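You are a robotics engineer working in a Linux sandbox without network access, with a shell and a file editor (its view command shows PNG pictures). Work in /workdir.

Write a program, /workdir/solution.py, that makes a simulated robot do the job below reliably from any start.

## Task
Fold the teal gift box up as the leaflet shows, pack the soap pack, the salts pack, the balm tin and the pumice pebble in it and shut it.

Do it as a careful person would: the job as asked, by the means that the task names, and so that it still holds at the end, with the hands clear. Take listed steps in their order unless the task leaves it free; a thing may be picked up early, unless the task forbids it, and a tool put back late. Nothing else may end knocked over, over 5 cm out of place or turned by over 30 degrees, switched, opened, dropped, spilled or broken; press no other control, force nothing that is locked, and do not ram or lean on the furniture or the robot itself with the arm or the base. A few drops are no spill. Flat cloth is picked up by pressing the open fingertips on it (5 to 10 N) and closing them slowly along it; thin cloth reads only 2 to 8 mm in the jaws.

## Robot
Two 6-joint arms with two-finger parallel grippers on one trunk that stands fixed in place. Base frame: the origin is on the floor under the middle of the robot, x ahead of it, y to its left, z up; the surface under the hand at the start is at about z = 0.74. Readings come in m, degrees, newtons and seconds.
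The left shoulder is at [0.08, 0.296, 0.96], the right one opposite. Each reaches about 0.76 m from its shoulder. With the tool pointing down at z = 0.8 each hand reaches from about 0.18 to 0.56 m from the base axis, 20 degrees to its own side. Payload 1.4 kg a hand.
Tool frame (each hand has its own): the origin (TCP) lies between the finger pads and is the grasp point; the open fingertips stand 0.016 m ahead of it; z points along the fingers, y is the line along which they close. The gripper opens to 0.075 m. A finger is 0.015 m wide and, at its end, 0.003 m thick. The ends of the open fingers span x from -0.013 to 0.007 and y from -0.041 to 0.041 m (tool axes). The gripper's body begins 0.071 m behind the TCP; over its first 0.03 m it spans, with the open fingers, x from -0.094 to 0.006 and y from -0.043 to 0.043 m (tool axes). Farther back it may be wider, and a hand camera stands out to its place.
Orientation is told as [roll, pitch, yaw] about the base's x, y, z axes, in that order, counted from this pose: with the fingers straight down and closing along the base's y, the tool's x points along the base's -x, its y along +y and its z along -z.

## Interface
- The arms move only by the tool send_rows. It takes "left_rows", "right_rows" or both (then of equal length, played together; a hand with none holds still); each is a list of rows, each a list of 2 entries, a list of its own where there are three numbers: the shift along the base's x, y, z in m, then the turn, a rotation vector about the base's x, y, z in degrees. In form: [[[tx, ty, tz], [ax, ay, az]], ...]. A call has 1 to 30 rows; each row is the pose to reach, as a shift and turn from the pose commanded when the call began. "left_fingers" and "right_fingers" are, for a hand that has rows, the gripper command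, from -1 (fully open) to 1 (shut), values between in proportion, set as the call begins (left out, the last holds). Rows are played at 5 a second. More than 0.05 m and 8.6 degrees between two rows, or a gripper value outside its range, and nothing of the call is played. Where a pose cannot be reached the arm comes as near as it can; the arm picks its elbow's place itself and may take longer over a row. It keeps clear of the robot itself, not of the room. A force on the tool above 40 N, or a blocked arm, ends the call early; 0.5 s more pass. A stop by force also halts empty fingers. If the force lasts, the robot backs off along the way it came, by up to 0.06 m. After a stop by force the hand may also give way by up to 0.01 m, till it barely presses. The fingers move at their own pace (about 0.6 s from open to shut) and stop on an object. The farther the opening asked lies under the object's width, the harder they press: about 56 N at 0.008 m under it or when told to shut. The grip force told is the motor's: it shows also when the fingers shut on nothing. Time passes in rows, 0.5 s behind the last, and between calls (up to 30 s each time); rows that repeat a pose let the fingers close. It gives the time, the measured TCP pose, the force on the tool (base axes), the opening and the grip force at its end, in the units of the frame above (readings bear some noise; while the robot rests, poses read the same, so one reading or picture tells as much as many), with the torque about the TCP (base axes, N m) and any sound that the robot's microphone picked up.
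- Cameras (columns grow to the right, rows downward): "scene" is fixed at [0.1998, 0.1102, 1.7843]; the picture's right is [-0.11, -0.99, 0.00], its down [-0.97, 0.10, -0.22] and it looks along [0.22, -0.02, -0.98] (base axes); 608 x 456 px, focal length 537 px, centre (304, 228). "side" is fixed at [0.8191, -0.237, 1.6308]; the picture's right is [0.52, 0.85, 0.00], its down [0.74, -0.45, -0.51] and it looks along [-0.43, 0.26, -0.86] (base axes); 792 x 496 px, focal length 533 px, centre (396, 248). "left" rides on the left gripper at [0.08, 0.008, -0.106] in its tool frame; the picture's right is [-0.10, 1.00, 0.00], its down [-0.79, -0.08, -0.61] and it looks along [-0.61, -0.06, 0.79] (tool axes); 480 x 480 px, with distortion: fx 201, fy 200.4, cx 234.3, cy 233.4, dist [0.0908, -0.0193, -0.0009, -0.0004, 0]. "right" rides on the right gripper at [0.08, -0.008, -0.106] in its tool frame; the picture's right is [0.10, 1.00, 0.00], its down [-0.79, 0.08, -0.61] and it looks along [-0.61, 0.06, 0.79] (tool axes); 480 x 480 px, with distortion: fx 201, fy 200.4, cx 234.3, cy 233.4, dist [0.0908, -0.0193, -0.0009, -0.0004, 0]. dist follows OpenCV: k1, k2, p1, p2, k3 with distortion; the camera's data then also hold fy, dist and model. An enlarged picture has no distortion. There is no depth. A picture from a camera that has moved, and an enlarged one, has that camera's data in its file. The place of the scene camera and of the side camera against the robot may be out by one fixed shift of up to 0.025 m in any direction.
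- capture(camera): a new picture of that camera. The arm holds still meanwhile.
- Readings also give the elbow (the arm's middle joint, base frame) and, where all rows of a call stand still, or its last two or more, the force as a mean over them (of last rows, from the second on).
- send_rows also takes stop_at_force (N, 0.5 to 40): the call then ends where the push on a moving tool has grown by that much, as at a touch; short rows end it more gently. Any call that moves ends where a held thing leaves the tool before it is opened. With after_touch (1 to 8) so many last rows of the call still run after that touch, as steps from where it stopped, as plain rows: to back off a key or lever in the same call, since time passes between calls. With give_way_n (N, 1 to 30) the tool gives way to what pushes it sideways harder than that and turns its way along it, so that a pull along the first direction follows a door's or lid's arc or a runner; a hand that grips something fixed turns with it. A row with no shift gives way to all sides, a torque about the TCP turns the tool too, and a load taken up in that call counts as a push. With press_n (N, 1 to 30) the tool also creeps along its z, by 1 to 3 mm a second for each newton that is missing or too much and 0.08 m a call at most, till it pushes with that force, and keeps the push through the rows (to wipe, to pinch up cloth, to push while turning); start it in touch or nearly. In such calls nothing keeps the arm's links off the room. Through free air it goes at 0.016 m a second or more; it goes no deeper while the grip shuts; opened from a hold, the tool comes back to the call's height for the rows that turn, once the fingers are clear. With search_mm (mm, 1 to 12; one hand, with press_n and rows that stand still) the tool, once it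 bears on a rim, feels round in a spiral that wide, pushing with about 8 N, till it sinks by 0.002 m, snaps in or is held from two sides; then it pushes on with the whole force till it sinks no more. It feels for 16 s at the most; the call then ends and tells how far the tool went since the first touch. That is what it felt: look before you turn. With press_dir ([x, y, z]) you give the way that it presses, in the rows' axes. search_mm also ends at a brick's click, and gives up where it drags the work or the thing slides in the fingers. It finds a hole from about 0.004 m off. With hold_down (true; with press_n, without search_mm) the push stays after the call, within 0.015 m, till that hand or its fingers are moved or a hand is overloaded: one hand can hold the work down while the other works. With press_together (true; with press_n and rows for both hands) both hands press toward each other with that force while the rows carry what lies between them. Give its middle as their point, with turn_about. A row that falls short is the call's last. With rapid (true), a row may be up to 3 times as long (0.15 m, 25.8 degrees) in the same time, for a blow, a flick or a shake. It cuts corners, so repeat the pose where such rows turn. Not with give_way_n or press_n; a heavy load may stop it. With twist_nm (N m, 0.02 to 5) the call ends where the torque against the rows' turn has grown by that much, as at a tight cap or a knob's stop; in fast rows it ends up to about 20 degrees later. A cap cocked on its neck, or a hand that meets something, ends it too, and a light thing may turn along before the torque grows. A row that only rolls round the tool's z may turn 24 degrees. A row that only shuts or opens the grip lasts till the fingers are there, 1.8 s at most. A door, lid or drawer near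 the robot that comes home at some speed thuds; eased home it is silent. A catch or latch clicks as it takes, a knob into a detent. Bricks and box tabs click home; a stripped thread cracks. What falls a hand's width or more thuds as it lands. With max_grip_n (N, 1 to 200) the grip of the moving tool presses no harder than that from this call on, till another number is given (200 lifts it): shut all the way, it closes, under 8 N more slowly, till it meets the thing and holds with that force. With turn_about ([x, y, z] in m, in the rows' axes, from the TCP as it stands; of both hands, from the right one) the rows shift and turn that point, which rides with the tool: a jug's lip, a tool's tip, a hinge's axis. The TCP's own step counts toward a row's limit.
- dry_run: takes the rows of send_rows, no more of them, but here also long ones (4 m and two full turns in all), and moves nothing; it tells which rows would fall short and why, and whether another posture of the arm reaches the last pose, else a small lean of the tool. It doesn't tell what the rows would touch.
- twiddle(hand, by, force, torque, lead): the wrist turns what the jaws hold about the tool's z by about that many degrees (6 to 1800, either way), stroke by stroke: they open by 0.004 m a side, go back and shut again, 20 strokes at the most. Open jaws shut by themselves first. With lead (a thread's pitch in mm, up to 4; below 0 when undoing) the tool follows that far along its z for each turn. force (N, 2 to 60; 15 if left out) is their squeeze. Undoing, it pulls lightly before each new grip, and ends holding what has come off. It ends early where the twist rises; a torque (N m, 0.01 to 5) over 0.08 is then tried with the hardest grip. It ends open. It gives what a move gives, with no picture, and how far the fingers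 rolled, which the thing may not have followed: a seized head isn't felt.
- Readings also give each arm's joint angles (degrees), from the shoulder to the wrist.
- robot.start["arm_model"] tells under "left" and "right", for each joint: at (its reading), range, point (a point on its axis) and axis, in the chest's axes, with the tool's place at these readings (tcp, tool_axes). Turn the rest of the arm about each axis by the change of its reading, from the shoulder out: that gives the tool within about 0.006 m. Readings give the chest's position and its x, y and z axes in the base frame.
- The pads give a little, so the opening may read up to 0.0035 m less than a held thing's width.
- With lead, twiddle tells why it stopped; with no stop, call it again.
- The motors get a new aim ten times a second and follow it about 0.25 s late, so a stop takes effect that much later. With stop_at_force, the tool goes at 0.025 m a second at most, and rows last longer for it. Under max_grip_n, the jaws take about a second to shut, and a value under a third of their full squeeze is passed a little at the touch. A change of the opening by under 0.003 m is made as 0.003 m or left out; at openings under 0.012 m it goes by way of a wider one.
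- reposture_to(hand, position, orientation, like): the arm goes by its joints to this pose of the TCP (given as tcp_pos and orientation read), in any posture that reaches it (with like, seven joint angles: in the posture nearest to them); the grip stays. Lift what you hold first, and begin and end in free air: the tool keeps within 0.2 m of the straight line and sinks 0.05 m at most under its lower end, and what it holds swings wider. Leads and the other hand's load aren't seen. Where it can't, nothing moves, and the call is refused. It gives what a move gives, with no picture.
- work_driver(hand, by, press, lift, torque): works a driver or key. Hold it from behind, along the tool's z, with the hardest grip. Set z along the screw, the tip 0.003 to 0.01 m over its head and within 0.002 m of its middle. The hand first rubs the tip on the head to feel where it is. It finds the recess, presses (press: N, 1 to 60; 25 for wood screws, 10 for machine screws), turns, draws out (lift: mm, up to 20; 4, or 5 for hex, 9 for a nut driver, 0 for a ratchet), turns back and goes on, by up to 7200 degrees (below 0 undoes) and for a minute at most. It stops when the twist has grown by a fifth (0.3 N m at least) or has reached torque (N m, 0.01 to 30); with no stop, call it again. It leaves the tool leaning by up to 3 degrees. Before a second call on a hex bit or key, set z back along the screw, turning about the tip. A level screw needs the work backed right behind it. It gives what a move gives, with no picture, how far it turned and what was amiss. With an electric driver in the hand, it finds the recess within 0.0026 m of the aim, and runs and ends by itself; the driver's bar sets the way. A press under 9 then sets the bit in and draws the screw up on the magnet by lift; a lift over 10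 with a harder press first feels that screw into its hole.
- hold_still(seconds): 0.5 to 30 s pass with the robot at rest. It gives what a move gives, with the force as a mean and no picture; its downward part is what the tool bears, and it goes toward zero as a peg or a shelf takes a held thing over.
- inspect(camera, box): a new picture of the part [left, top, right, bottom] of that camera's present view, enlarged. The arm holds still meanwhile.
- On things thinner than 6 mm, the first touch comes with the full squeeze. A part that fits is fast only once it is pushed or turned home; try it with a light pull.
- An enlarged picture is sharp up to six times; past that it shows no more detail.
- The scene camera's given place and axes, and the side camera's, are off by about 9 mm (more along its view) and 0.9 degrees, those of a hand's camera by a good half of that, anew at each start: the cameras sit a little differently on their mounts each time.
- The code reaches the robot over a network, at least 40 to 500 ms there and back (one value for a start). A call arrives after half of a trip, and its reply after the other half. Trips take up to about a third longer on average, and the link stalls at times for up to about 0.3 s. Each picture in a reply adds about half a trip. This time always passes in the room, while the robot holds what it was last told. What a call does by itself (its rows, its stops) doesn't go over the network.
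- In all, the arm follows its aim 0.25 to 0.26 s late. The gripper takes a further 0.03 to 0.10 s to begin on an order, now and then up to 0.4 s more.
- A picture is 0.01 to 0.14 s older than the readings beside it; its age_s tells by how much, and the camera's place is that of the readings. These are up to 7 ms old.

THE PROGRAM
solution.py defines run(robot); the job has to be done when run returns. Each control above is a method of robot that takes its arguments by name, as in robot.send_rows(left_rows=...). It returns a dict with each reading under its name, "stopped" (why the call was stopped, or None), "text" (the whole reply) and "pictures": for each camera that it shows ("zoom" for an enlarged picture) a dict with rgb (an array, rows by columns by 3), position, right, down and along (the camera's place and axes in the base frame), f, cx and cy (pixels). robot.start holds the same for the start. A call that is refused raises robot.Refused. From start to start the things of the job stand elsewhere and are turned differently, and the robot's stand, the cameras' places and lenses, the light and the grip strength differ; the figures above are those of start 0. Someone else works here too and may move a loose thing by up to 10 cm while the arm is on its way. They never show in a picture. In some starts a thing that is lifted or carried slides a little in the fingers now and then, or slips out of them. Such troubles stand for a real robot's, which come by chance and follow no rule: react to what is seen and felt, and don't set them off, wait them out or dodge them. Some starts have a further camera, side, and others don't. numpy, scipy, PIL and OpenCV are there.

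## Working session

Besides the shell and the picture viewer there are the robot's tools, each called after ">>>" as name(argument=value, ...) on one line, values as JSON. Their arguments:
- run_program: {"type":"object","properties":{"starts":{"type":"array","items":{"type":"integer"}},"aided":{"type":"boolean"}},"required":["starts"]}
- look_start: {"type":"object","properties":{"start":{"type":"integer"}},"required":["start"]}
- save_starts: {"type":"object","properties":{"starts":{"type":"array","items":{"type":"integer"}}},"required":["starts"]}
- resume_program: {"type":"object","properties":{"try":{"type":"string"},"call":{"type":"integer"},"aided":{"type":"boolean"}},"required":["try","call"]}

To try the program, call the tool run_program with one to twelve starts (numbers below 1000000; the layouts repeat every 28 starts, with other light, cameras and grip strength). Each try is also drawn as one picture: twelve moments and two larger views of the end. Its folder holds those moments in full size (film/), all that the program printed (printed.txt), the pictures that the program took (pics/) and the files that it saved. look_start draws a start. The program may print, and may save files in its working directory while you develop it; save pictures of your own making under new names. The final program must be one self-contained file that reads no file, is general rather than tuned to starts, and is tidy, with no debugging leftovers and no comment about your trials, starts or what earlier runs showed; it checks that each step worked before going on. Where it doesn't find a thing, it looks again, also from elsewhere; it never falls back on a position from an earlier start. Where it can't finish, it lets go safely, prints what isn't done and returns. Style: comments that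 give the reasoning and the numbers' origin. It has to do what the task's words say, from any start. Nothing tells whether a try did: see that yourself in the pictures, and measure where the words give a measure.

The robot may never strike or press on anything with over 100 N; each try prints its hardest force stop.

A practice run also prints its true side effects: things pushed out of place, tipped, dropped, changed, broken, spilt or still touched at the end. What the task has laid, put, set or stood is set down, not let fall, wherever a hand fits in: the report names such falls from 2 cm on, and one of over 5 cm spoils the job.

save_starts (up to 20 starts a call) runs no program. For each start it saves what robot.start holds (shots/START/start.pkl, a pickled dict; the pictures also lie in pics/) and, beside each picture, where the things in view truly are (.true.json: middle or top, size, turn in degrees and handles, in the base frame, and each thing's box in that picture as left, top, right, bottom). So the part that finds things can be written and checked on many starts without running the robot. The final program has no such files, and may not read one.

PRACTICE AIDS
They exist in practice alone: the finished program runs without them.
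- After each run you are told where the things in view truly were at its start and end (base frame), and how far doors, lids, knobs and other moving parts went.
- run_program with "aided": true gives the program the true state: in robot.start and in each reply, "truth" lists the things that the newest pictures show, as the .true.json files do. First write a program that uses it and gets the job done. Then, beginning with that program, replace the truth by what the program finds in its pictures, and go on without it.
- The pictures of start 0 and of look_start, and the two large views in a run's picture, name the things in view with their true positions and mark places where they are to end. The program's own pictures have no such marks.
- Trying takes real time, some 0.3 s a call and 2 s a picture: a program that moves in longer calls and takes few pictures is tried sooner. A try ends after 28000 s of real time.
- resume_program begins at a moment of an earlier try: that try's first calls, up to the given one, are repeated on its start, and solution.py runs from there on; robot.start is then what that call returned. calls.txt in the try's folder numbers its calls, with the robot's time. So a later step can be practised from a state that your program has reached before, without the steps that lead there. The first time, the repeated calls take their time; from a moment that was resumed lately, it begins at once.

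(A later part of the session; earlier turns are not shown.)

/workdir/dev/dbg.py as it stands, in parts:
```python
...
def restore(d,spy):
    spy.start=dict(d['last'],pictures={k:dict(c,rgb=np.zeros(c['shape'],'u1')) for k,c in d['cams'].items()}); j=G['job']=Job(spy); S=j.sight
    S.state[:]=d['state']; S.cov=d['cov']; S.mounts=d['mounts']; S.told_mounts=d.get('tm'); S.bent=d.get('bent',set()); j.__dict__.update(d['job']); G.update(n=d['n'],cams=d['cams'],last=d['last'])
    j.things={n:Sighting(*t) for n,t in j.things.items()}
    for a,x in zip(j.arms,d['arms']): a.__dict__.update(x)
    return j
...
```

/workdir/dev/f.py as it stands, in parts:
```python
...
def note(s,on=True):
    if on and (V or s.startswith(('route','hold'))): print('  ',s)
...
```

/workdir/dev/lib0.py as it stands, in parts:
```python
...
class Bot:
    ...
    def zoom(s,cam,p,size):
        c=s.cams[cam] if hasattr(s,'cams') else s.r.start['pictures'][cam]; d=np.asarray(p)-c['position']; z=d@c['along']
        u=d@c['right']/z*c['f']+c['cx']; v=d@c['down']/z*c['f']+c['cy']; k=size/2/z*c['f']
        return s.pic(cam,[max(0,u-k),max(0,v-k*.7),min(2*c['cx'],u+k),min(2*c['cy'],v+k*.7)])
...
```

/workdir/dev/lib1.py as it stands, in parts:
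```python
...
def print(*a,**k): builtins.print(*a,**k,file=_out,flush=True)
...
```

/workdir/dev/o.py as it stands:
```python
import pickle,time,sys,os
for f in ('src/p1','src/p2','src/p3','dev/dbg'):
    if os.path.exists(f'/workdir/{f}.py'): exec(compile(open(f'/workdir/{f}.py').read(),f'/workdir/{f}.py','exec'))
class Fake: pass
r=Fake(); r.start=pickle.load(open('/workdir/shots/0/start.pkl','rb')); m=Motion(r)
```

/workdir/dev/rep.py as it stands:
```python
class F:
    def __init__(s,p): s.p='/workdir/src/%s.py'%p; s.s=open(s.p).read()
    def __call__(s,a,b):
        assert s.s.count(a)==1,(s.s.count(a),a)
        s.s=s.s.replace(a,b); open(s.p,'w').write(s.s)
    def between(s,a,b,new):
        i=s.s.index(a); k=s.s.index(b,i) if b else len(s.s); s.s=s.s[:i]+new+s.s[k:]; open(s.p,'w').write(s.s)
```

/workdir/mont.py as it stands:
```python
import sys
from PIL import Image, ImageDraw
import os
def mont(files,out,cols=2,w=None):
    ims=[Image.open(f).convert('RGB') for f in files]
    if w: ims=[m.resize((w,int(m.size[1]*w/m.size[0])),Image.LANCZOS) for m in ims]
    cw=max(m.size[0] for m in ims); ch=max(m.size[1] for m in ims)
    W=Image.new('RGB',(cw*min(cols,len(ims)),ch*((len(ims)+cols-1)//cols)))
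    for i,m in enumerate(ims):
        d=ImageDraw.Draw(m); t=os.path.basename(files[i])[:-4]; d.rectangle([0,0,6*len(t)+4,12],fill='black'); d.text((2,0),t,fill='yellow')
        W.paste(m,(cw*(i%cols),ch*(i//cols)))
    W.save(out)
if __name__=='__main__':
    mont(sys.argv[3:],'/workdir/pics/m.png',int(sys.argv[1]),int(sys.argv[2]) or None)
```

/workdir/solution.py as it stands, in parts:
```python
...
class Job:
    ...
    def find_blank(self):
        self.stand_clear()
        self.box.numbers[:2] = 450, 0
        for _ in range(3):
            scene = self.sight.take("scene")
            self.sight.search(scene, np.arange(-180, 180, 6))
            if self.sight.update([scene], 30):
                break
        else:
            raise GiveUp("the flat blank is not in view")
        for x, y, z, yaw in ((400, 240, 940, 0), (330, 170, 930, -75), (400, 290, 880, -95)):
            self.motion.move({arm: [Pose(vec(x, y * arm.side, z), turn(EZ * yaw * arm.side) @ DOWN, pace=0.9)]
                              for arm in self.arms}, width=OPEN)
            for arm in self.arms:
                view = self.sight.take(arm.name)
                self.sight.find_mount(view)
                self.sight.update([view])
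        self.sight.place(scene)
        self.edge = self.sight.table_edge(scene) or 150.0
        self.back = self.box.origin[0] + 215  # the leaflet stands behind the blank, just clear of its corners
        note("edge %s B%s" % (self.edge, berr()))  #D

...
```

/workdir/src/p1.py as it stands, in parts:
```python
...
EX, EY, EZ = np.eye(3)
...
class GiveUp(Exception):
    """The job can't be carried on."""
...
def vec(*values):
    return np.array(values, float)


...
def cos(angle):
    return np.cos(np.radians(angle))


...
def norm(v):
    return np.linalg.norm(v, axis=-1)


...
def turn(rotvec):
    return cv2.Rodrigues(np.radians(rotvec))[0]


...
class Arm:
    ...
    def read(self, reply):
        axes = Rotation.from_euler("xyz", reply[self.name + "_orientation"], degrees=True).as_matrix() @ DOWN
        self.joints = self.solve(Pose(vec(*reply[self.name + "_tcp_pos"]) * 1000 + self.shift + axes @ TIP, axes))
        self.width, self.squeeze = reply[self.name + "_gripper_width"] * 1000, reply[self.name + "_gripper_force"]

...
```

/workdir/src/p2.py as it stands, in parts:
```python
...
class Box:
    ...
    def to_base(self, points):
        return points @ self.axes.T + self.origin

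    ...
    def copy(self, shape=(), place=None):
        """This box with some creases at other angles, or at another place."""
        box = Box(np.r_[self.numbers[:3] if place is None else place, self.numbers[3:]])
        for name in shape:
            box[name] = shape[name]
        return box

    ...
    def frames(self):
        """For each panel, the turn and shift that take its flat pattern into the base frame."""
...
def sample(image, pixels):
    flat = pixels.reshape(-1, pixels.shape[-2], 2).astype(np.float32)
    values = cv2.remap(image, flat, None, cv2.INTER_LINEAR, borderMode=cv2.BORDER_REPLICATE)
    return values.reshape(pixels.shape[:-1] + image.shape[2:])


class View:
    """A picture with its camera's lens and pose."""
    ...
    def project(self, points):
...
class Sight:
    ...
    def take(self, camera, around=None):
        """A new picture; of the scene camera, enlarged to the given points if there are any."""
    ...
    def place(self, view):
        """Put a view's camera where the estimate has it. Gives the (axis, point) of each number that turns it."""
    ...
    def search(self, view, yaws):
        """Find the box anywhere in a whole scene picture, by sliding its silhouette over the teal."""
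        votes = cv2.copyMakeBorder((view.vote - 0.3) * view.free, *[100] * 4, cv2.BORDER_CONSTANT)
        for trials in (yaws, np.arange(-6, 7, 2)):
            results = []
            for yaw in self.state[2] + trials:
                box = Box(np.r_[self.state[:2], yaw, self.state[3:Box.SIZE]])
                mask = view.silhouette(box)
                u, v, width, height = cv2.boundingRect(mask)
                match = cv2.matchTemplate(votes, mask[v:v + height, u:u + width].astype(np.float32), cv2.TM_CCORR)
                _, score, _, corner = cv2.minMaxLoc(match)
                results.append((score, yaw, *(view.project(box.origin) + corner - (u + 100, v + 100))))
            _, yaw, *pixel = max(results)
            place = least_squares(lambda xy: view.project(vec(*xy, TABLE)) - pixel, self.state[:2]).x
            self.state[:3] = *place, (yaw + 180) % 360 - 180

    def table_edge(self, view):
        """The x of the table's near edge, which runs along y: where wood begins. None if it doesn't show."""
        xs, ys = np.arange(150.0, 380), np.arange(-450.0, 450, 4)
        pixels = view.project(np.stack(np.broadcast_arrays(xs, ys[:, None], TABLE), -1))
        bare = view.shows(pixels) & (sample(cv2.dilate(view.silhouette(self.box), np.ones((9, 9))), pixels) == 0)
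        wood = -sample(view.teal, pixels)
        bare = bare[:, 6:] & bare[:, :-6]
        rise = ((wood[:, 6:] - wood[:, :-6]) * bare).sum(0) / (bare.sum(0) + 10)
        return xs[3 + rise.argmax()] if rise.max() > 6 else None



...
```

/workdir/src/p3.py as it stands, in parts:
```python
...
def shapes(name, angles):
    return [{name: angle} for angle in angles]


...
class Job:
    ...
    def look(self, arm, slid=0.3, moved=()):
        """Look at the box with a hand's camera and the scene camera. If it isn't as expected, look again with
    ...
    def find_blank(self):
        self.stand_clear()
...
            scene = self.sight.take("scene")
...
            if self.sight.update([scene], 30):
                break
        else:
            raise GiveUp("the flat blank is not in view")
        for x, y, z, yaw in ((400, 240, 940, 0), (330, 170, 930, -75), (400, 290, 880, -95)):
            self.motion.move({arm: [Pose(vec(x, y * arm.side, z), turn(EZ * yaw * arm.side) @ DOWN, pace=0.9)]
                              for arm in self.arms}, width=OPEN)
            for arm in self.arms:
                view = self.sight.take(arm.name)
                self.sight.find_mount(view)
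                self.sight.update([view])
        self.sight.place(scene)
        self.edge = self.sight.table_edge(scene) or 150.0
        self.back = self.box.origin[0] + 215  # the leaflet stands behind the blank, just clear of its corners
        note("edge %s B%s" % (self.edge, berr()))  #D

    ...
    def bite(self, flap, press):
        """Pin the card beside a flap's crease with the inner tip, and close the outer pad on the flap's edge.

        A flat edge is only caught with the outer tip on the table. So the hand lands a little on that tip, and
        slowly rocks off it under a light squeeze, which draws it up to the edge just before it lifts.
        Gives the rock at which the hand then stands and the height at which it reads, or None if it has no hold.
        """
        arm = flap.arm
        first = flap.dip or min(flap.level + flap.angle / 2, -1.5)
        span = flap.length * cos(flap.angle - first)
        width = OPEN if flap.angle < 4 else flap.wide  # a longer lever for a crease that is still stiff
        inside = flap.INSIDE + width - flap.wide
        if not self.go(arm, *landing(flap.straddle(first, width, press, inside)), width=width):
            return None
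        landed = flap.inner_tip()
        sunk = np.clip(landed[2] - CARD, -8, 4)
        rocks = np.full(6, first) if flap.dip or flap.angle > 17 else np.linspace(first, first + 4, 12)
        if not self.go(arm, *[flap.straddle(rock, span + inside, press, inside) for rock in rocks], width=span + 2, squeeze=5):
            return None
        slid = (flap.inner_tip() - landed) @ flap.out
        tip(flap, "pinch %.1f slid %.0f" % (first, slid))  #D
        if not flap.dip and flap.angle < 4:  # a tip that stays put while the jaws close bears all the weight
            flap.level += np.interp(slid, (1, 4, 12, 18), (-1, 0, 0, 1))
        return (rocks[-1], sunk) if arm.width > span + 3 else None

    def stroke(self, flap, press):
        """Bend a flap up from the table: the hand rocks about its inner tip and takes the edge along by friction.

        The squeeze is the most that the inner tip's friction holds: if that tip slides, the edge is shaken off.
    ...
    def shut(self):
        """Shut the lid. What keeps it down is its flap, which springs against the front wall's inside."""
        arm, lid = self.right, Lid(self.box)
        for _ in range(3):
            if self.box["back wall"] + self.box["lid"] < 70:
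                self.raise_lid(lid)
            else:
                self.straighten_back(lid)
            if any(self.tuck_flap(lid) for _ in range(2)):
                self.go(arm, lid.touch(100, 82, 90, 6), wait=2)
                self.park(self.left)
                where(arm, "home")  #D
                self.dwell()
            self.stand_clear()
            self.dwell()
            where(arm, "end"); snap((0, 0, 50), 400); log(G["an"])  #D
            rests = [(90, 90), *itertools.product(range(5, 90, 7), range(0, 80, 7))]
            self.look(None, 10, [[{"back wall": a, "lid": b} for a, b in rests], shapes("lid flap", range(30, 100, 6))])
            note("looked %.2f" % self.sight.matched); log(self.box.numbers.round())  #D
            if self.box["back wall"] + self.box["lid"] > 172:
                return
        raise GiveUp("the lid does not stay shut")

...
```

View /workdir/pics/m.png

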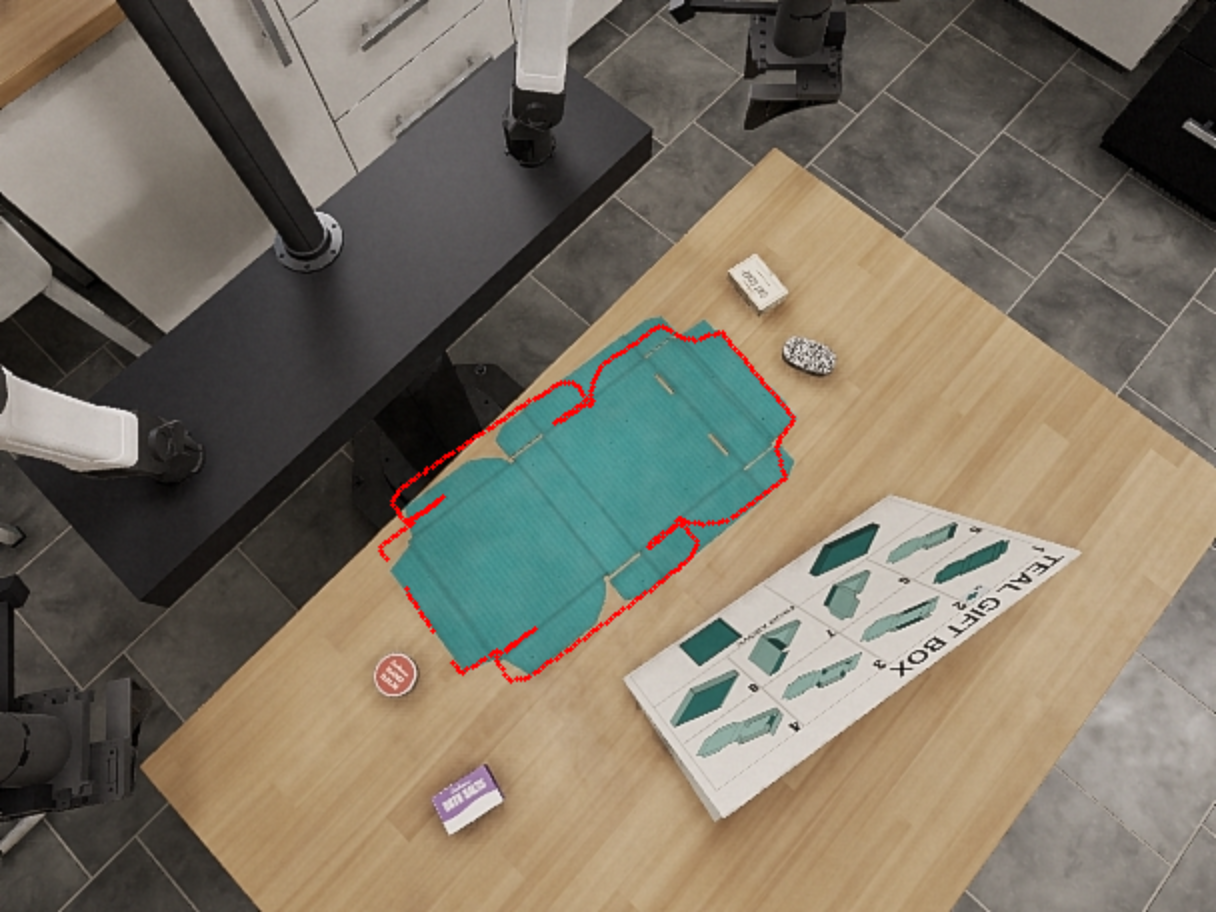

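```bash
cd /workdir; cat > /tmp/e.py <<'E'
exec(open('/workdir/dev/rep.py').read()); rep=F('p3')
rep('''        self.box.numbers[:2] = 450, 0
        for _ in range(3):
            scene = self.sight.take("scene")
            self.sight.search(scene, np.arange(-180, 180, 6))
''','''        for yaw in (0, 180, 0, 180):  # its silhouette is much the same either way round, but its edges are not
            scene = self.sight.take("scene")
            self.box.numbers[:3] = 450, 80 * cos(yaw), yaw
            self.sight.search(scene, np.arange(-90, 91, 6))
''')
E
python3 /tmp/e.py
for s in 30 32 36 38 40 43 48; do echo $s: $(ls runs/089_start$s/v*.jpg | tail -3) $(ls runs/089_start$s/pics/*.png | tail -3); done; for s in 38 43 48; do tail -8 runs/089_start$s/out.txt | cut -c1-300; done
```

```text
30: runs/089_start30/v556.jpg runs/089_start30/v561.jpg runs/089_start30/v586.jpg runs/089_start30/pics/613_right.png runs/089_start30/pics/639_zoom.png runs/089_start30/pics/640_zoom.png
32: runs/089_start32/v539.jpg runs/089_start32/v544.jpg runs/089_start32/v569.jpg runs/089_start32/pics/596_right.png runs/089_start32/pics/621_zoom.png runs/089_start32/pics/622_zoom.png
36: runs/089_start36/v512.jpg runs/089_start36/v517.jpg runs/089_start36/v542.jpg runs/089_start36/pics/568_right.png runs/089_start36/pics/593_zoom.png runs/089_start36/pics/594_zoom.png
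38: runs/089_start38/v542.jpg runs/089_start38/v547.jpg runs/089_start38/v560.jpg runs/089_start38/pics/614_zoom.png runs/089_start38/pics/615_scene.png runs/089_start38/pics/616_zoom.png
40: runs/089_start40/v556.jpg runs/089_start40/v561.jpg runs/089_start40/v586.jpg runs/089_start40/pics/612_right.png runs/089_start40/pics/637_zoom.png runs/089_start40/pics/638_zoom.png
43: runs/089_start43/v724.jpg runs/089_start43/v729.jpg runs/089_start43/v754.jpg runs/089_start43/pics/808_zoom.png runs/089_start43/pics/809_zoom.png runs/089_start43/pics/810_scene.png
48: runs/089_start48/v587.jpg runs/089_start48/v612.jpg runs/089_start48/v614.jpg runs/089_start48/pics/666_zoom.png runs/089_start48/pics/667_scene.png runs/089_start48/pics/668_zoom.png
551 flap 2 r p[ -3 -14  64] e[-3 -7 -8] w0.0 g45 F[-7 -5  0] B[ 7 51 -2] 
554 home r p[-1 -2 49] e[-1 -9  1] w0.0 g44 F[-8 -9 10] B[10 59 -2] fw?/90 iw?/90 bw90/85 l92/82 lf89/68 fs90/90 ffe?/90 fW93/94 ns90/89 nfe?/90 nW93/92
558 end r p[-116 -528  201] e[ 0 -1  1] w0.0 g45 F[ 4 -1  3] B[11 60 -2] fw90/90 iw98/90 bw?/85 l94/82 lf85/68 fs?/90 ffe90/90 fbe?/92 fW?/94 nfe90/90 nbe?/91
{'near front ear': 89.6, 'wall top': 81.3, 'front wall': 89.5, 'inner wall': 97.8, 'lid flap': 85.2, 'near side': 89.6, 'far front ear': 89.6, 'near wing': 93.3, 'lid': 94.5}
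560 LOST 0.33 
562 looked 0.61 bw?/88 l94/89 lf85/95 fbe?/85 fW?/75 nbe?/85 nW93/82
[420. 102.  -4.  90.  90.  90.  88.  89.  95.  90.  90.  85.  75.  89.  90.  85.  82.]
MARK m 562 T1212 [420. 102.  -4.]
754 LOST 0.35 
   self.sight.search(self.sight.take("scene"), np.arange(-60, 61, 6))
    ~~~~~~~~~~~~~~~~~^^^^^^^^^^^^^^^^^^^^^^^^^^^^^^^^^^^^^^^^^^^^^^^^^
  File "solution.py", line 750, in search
    match = cv2.matchTemplate(votes, mask[v:v + height, u:u + width].astype(np.float32), cv2.TM_CCORR)
cv2.error: OpenCV(4.12.0) /io/opencv/modules/imgproc/src/templmatch.cpp:587: error: (-215:Assertion failed) corr.rows <= img.rows + templ.rows - 1 && corr.cols <= img.cols + templ.cols - 1 in function 'crossCorr'


601 flap 2 r p[ -1 -14  79] e[-1 -7  7] w0.0 g45 F[-7 -8  5] B[-8  4  0] l68/0 lf96/64
602 flap 5 r p[  0 -12  69] e[ 0 -8  6] w0.0 g45 F[-5 -7  9] B[-8  5  0] l75/0 lf104/64
603 flap 8 r p[  0 -16  58] e[  0 -12  -6] w0.0 g44 F[-3 -6  9] B[-8  5  0] bw87/7 l87/0 lf99/64
606 home r p[ -1 -11  48] e[ -1 -18   0] w0.0 g45 F[ -7 -11  12] B[-9  6  0] fw?/90 iw?/90 bw91/7 l92/0 lf89/64 fs90/90 ffe?/90 fbe90/84 fW92/93 ns90/90 nfe?/90 nbe90/94
610 end r p[ -75 -548  204] e[ 4 -4  4] w0.0 g44 F[ 3 -1  3] B[-9  7  0] fw89/90 iw94/90 bw?/7 lf86/64 fs?/90 ffe90/90 fbe?/84 fW?/93 ns?/90 nfe90/90 nbe?/94 nW?/94
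{'near front ear': 89.6, 'wall top': 84.9, 'front wall': 89.4, 'inner wall': 94.3, 'lid flap': 85.5, 'far front ear': 89.6}
612 LOST 0.33 
GIVEUP the box is not seen in the shape it should have
```

```bash
cd /workdir; python3 mont.py 4 380 runs/089_start30/v586.jpg runs/089_start32/v569.jpg runs/089_start36/v542.jpg runs/089_start38/v560.jpg runs/089_start40/v586.jpg runs/089_start43/v754.jpg runs/089_start48/v612.jpg runs/089_start48/v614.jpg; sed -n '/MARK l/,$p' runs/089_start38/out.txt | cut -c1-170 | head -40
```

```text
MARK l 506 T1051 [411.  33.  -4.]
511 pinched l p[-2 88 29] e[-2  0 -1] w9.4 g10 F[-2  2  3] B[ 3 -4 -1] iw96/90 bw8/6 lf?/64 fs89/90 ffe90/90 fbe92/93 fW?/94 ns89/89 nbe91/91 nW?/94
517 under r p[  -1 -300   12] e[-1  0  1] w0.0 g44 F[ 7 -5 -4] B[ 3 -4 -1] iw97/90 bw?/6 lf63/63 fs?/90 fbe?/92 fW93/94 nbe?/91 nW94/94
518 up r p[ -2 -85 197] e[-2 -2 -3] w0.0 g44 F[-9 -4 -1] B[ 3 -4 -1] l9/0
519 broken r p[  3 -64 198] e[ 3 -2  1] w0.0 g45 F[9 4 1] B[ 3 -4 -1] l17/0
524 horn l p[ 0 77 50] e[0 0 1] w0.0 g45 F[7 0 0] B[ 3 -4 -1] wt82/90
526 ajar r p[ -4 -12  80] e[-4 -5  0] w0.0 g44 F[-10  -8   1] B[ 3 -3 -1] bw91/6 l69/0 ns?/89
528 flap 2 r p[ -3 -11  79] e[-3 -5  7] w0.0 g45 F[-7 -7  5] B[ 3 -3  0] lf96/63
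529 flap 5 r p[ -3 -11  69] e[-3 -7  5] w0.0 g44 F[-5 -6  9] B[ 3 -2  0] l77/0 lf103/63
530 flap 8 r p[ -3 -13  59] e[-3 -9 -5] w0.0 g45 F[-3 -3  8] B[ 3 -2  0] bw87/6 l87/0 lf98/63
533 home r p[-2 -5 48] e[ -2 -11   0] w0.0 g44 F[-6 -7 10] B[4 3 0] fw?/90 iw?/90 bw91/6 l92/0 lf89/63 fs90/90 ffe?/90 fbe92/92 ns90/89 nfe?/90 nbe92/91
537 end r p[-107 -524  203] e[ 1 -2  3] w0.0 g44 F[ 4 -2  2] B[4 3 0] fw90/90 iw97/90 bw?/6 lf86/63 fs?/90 fbe?/92 fW?/94 ns?/89 nfe90/90 nbe?/91 nW?/94
{'near front ear': 89.6, 'wall top': 81.7, 'front wall': 89.5, 'inner wall': 97.3, 'lid flap': 86.2}
539 looked 0.56 bw?/87 l?/81 lf86/69
[413.  39.  -3.  90.  90.  90.  87.  81.  69.  90.  90.  92.  94.  89.  90.  91.  92.]
544 horn l p[-1 77 49] e[-1  0  0] w0.0 g45 F[-1 -1  3] B[ 2 -3 -1] l94/82 ffe90/90 fW93/94 ns90/89 nW93/92
548 straight r p[ -3 -38  33] e[ -3 -39 -12] w0.0 g44 F[ -9 -14   3] B[ 7 49 -2] wt81/90 iw98/90 bw89/85 fbe90/92 fW?/94 ns?/89 nbe90/91 nW?/92
549 ajar r p[ -2 -13  80] e[-2 -5 -1] w0.0 g45 F[-5 -5  1] B[ 7 51 -2] bw88/85 l95/82 lf85/68
551 flap 2 r p[ -3 -14  64] e[-3 -7 -8] w0.0 g45 F[-7 -5  0] B[ 7 51 -2] 
554 home r p[-1 -2 49] e[-1 -9  1] w0.0 g44 F[-8 -9 10] B[10 59 -2] fw?/90 iw?/90 bw90/85 l92/82 lf89/68 fs90/90 ffe?/90 fW93/94 ns90/89 nfe?/90 nW93/92
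558 end r p[-116 -528  201] e[ 0 -1  1] w0.0 g45 F[ 4 -1  3] B[11 60 -2] fw90/90 iw98/90 bw?/85 l94/82 lf85/68 fs?/90 ffe90/90 fbe?/92 fW?/94 nfe90/90 nbe?/91
{'near front ear': 89.6, 'wall top': 81.3, 'front wall': 89.5, 'inner wall': 97.8, 'lid flap': 85.2, 'near side': 89.6, 'far front ear': 89.6, 'near wing': 93.3, 'lid': 9
560 LOST 0.33 
562 looked 0.61 bw?/88 l94/89 lf85/95 fbe?/85 fW?/75 nbe?/85 nW93/82
[420. 102.  -4.  90.  90.  90.  88.  89.  95.  90.  90.  85.  75.  89.  90.  85.  82.]
MARK m 562 T1212 [420. 102.  -4.]
```

View /workdir/pics/m.png

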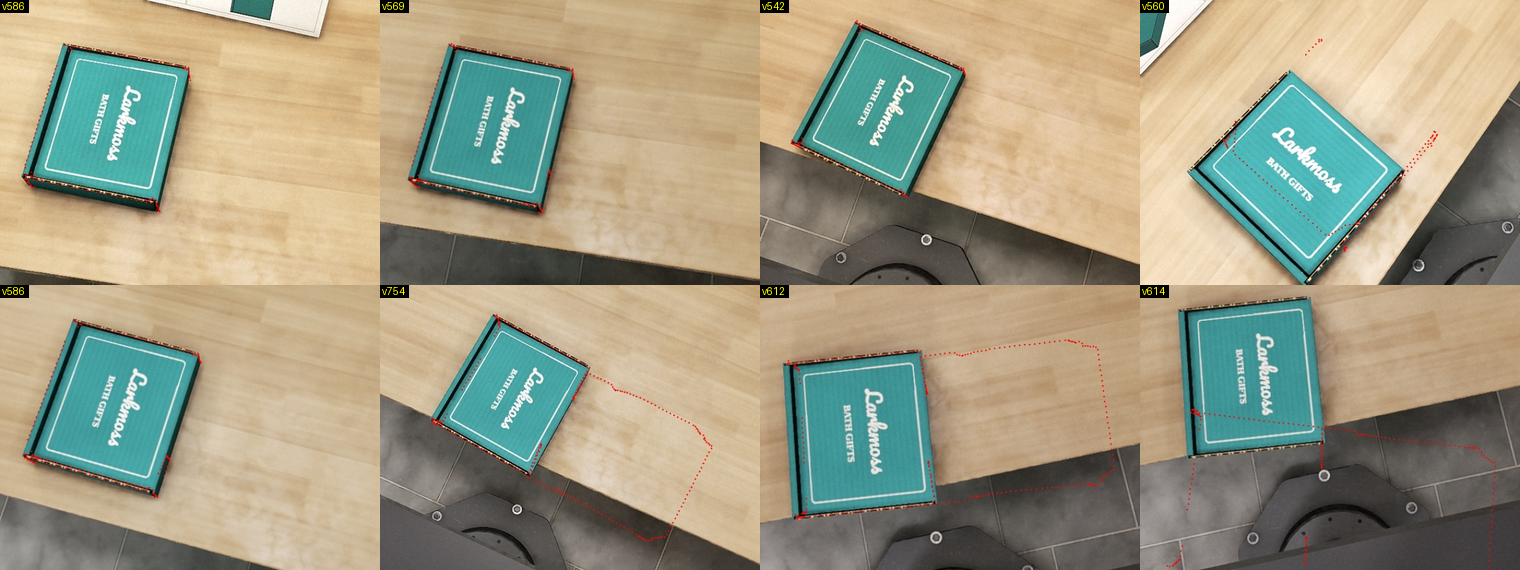

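```bash
cd /workdir; cat > dev/fr.py <<'E'
exec(open('/workdir/dev/o.py').read())
import json,glob
from PIL import Image
def load(p):
    d=json.load(open(p[:-4]+'.json')); d['rgb']=np.array(Image.open(p).convert('RGB')); return d
ims=[]
for s in (30,32,36,40):
    j=restore(pickle.load(open(f'runs/089_start{s}/mark_m.pkl','rb')),Fake()); S=j.sight
    v=View('scene',load(sorted(glob.glob(f'runs/089_start{s}/pics/*zoom.png'))[-1])); S.place(v)
    b=j.box.copy({'back wall':88,'lid':94}); A,t=b.frames()['lid']
    xs=np.arange(-120,120.1,.5); ys=np.arange(-345,-120,.5)
    P=np.stack(np.broadcast_arrays(xs,ys[:,None],0.),-1)@A.T+t
    im=sample(v.rgb,v.project(P)); ims.append(im)
    rx=np.median(im[(ys>-280)&(ys<-170),:,0],0); ry=np.median(im[:,abs(xs)<60,0],1)
    from scipy.signal import find_peaks
    px,w=find_peaks(rx,prominence=40,width=1); py,w2=find_peaks(ry,prominence=40,width=1)
    print(s,xs[px],w['widths']/2,ys[py],w2['widths']/2)
cv2.imwrite('pics/m.png',np.hstack(ims[:3]).astype('u1')[...,::-1])
E
python3 dev/fr.py
```

```text
30 [-101.   -85.    84.5] [2.  3.3 2.1] [-301.  -249.5 -243.  -218.  -153.5] [ 2.4  1.5  2.7 12.6  2.8]
32 [-101.  -85.   84.] [2.1 3.3 2.2] [-300.5 -242.5 -218.  -153.5] [ 2.6  3.2 12.7  2.9]
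36 [-101.5  -85.5   83.5  100. ] [1.3 3.3 1.9 1.3] [-298.  -240.  -215.5 -150.5] [ 2.5  2.9 12.5  2.7]
40 [-100.5  -84.5   84.5] [1.9 3.5 2.3] [-300.  -242.  -217.5 -152.5] [ 2.8  8.8 12.9  3. ]
```

```bash
cd /workdir; cat > /tmp/e.py <<'E'
exec(open('/workdir/dev/rep.py').read()); rep=F('p2')
rep('''        votes = cv2.copyMakeBorder((view.vote - 0.3) * view.free, *[100] * 4, cv2.BORDER_CONSTANT)
''','''        votes = np.pad((view.vote - 0.3) * view.free, 100, constant_values=-1.3)
''')
rep('''    def table_edge(self, view):''','''    def sees_lid_down(self):
        """Whether the white frame that is printed on the lid's outside (169 by 147 mm) lies level on top of the box."""
        steps = np.arange(-170.0, 171)
        grid = np.stack(np.broadcast_arrays(steps, steps[:, None], 51.0), -1)
        view = self.take("scene", self.box.to_base(grid[::85, ::85].reshape(-1, 3)))
        frame, parts = cv2.rectangle(np.zeros((148, 170), np.float32), (0, 0), (169, 147), 1), []
        for yaw in range(-15, 16):  # the box may have slid and turned under the hands
            red = sample(view.rgb, view.project(self.box.to_base(grid @ turn(EZ * yaw))))[..., 0]
            lines = cv2.morphologyEx(red, cv2.MORPH_TOPHAT, np.ones((9, 9))) > 30
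            parts.append(cv2.matchTemplate(lines.astype(np.float32), frame, cv2.TM_CCORR).max() / frame.sum())
        self.matched = max(parts)  #D
        return max(parts) > 0.65  # its rounded corners take a tenth away

    def table_edge(self, view):''')
rep('''else None



# The things''','''else None


# The things''')
rep=F('p3')
rep.between('''            rests = [(90, 90), *itertools.product(range(5, 90, 7), range(0, 80, 7))]''','''        raise GiveUp("the lid does not stay shut")''','''            if self.sight.sees_lid_down():
                note("shut %.2f" % self.sight.matched)  #D
                return
            note("NOT shut %.2f" % self.sight.matched)  #D
            self.box["back wall"] = self.box["lid"] = 45  # about where they spring back to
            rests = itertools.product(range(5, 90, 7), range(0, 80, 7))
            self.look(None, 10, [[{"back wall": a, "lid": b} for a, b in rests], shapes("lid flap", range(30, 100, 6))])
''')
E
cat dev/rep.py; python3 /tmp/e.py; sed -n '/def shut/,/packing$/p' src/p3.py
cat > dev/fr2.py <<'E'
exec(open('/workdir/dev/o.py').read())
import json,glob
from PIL import Image
def load(p):
    d=json.load(open(p[:-4]+'.json')); d['rgb']=np.array(Image.open(p).convert('RGB')); return d
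for s in (30,32,36,38,40,43,48):
    j=restore(pickle.load(open(f'runs/089_start{s}/mark_l.pkl','rb')),Fake()); S=j.sight; o=[]
    for p in [p for p in sorted(glob.glob(f'runs/089_start{s}/pics/*zoom.png')) if norm(vec(*load(p)['position'])*1000-S.scene.told_eye)<5][-7:]:
        v=View('scene',load(p)); S.place(v); S.take=lambda *a:v; S.sees_lid_down(); o.append('%s:%.2f'%(p[-12:-9],S.matched))
    print(s,o)
E
python3 dev/fr2.py; python3 mont.py 1 1100 runs/089_start30/v222.jpg runs/089_start36/v368.jpg runs/089_start43/v649.jpg
```

```text
class F:
    def __init__(s,p): s.p='/workdir/src/%s.py'%p; s.s=open(s.p).read()
    def __call__(s,a,b):
        assert s.s.count(a)==1,(s.s.count(a),a)
        s.s=s.s.replace(a,b); open(s.p,'w').write(s.s)
    def between(s,a,b,new):
        i=s.s.index(a); k=s.s.index(b,i) if b else len(s.s); s.s=s.s[:i]+new+s.s[k:]; open(s.p,'w').write(s.s)
    def shut(self):
        """Shut the lid. What keeps it down is its flap, which springs against the front wall's inside."""
        arm, lid = self.right, Lid(self.box)
        for _ in range(3):
            if self.box["back wall"] + self.box["lid"] < 70:
                self.raise_lid(lid)
            else:
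                self.straighten_back(lid)
            if any(self.tuck_flap(lid) for _ in range(2)):
                self.go(arm, lid.touch(100, 82, 90, 6), wait=2)
                self.park(self.left)
                where(arm, "home")  #D
                self.dwell()
            self.stand_clear()
            self.dwell()
            where(arm, "end"); snap((0, 0, 50), 400); log(G["an"])  #D
            if self.sight.sees_lid_down():
                note("shut %.2f" % self.sight.matched)  #D
                return
            note("NOT shut %.2f" % self.sight.matched)  #D
            self.box["back wall"] = self.box["lid"] = 45  # about where they spring back to
            rests = itertools.product(range(5, 90, 7), range(0, 80, 7))
            self.look(None, 10, [[{"back wall": a, "lid": b} for a, b in rests], shapes("lid flap", range(30, 100, 6))])
        raise GiveUp("the lid does not stay shut")

    # ------------------------------------------------------------------------------------------ packing
30 ['602:0.36', '603:0.36', '604:0.43', '605:0.43', '607:0.43', '612:0.44', '640:0.97']
32 ['585:0.37', '586:0.36', '587:0.40', '588:0.40', '590:0.41', '595:0.41', '622:0.98']
36 ['556:0.37', '557:0.37', '558:0.40', '559:0.40', '561:0.43', '567:0.41', '594:0.98']
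38 ['559:0.32', '565:0.32', '592:1.00', '594:1.00', '599:0.99', '614:0.99', '616:1.00']
40 ['600:0.35', '601:0.35', '602:0.36', '603:0.36', '606:0.42', '611:0.36', '638:0.99']
43 ['772:0.37', '773:0.37', '774:0.39', '775:0.39', '777:0.42', '782:0.39', '809:0.98']
48 ['629:0.28', '630:0.36', '631:0.37', '633:0.37', '639:0.37', '666:0.99', '668:0.99']
```

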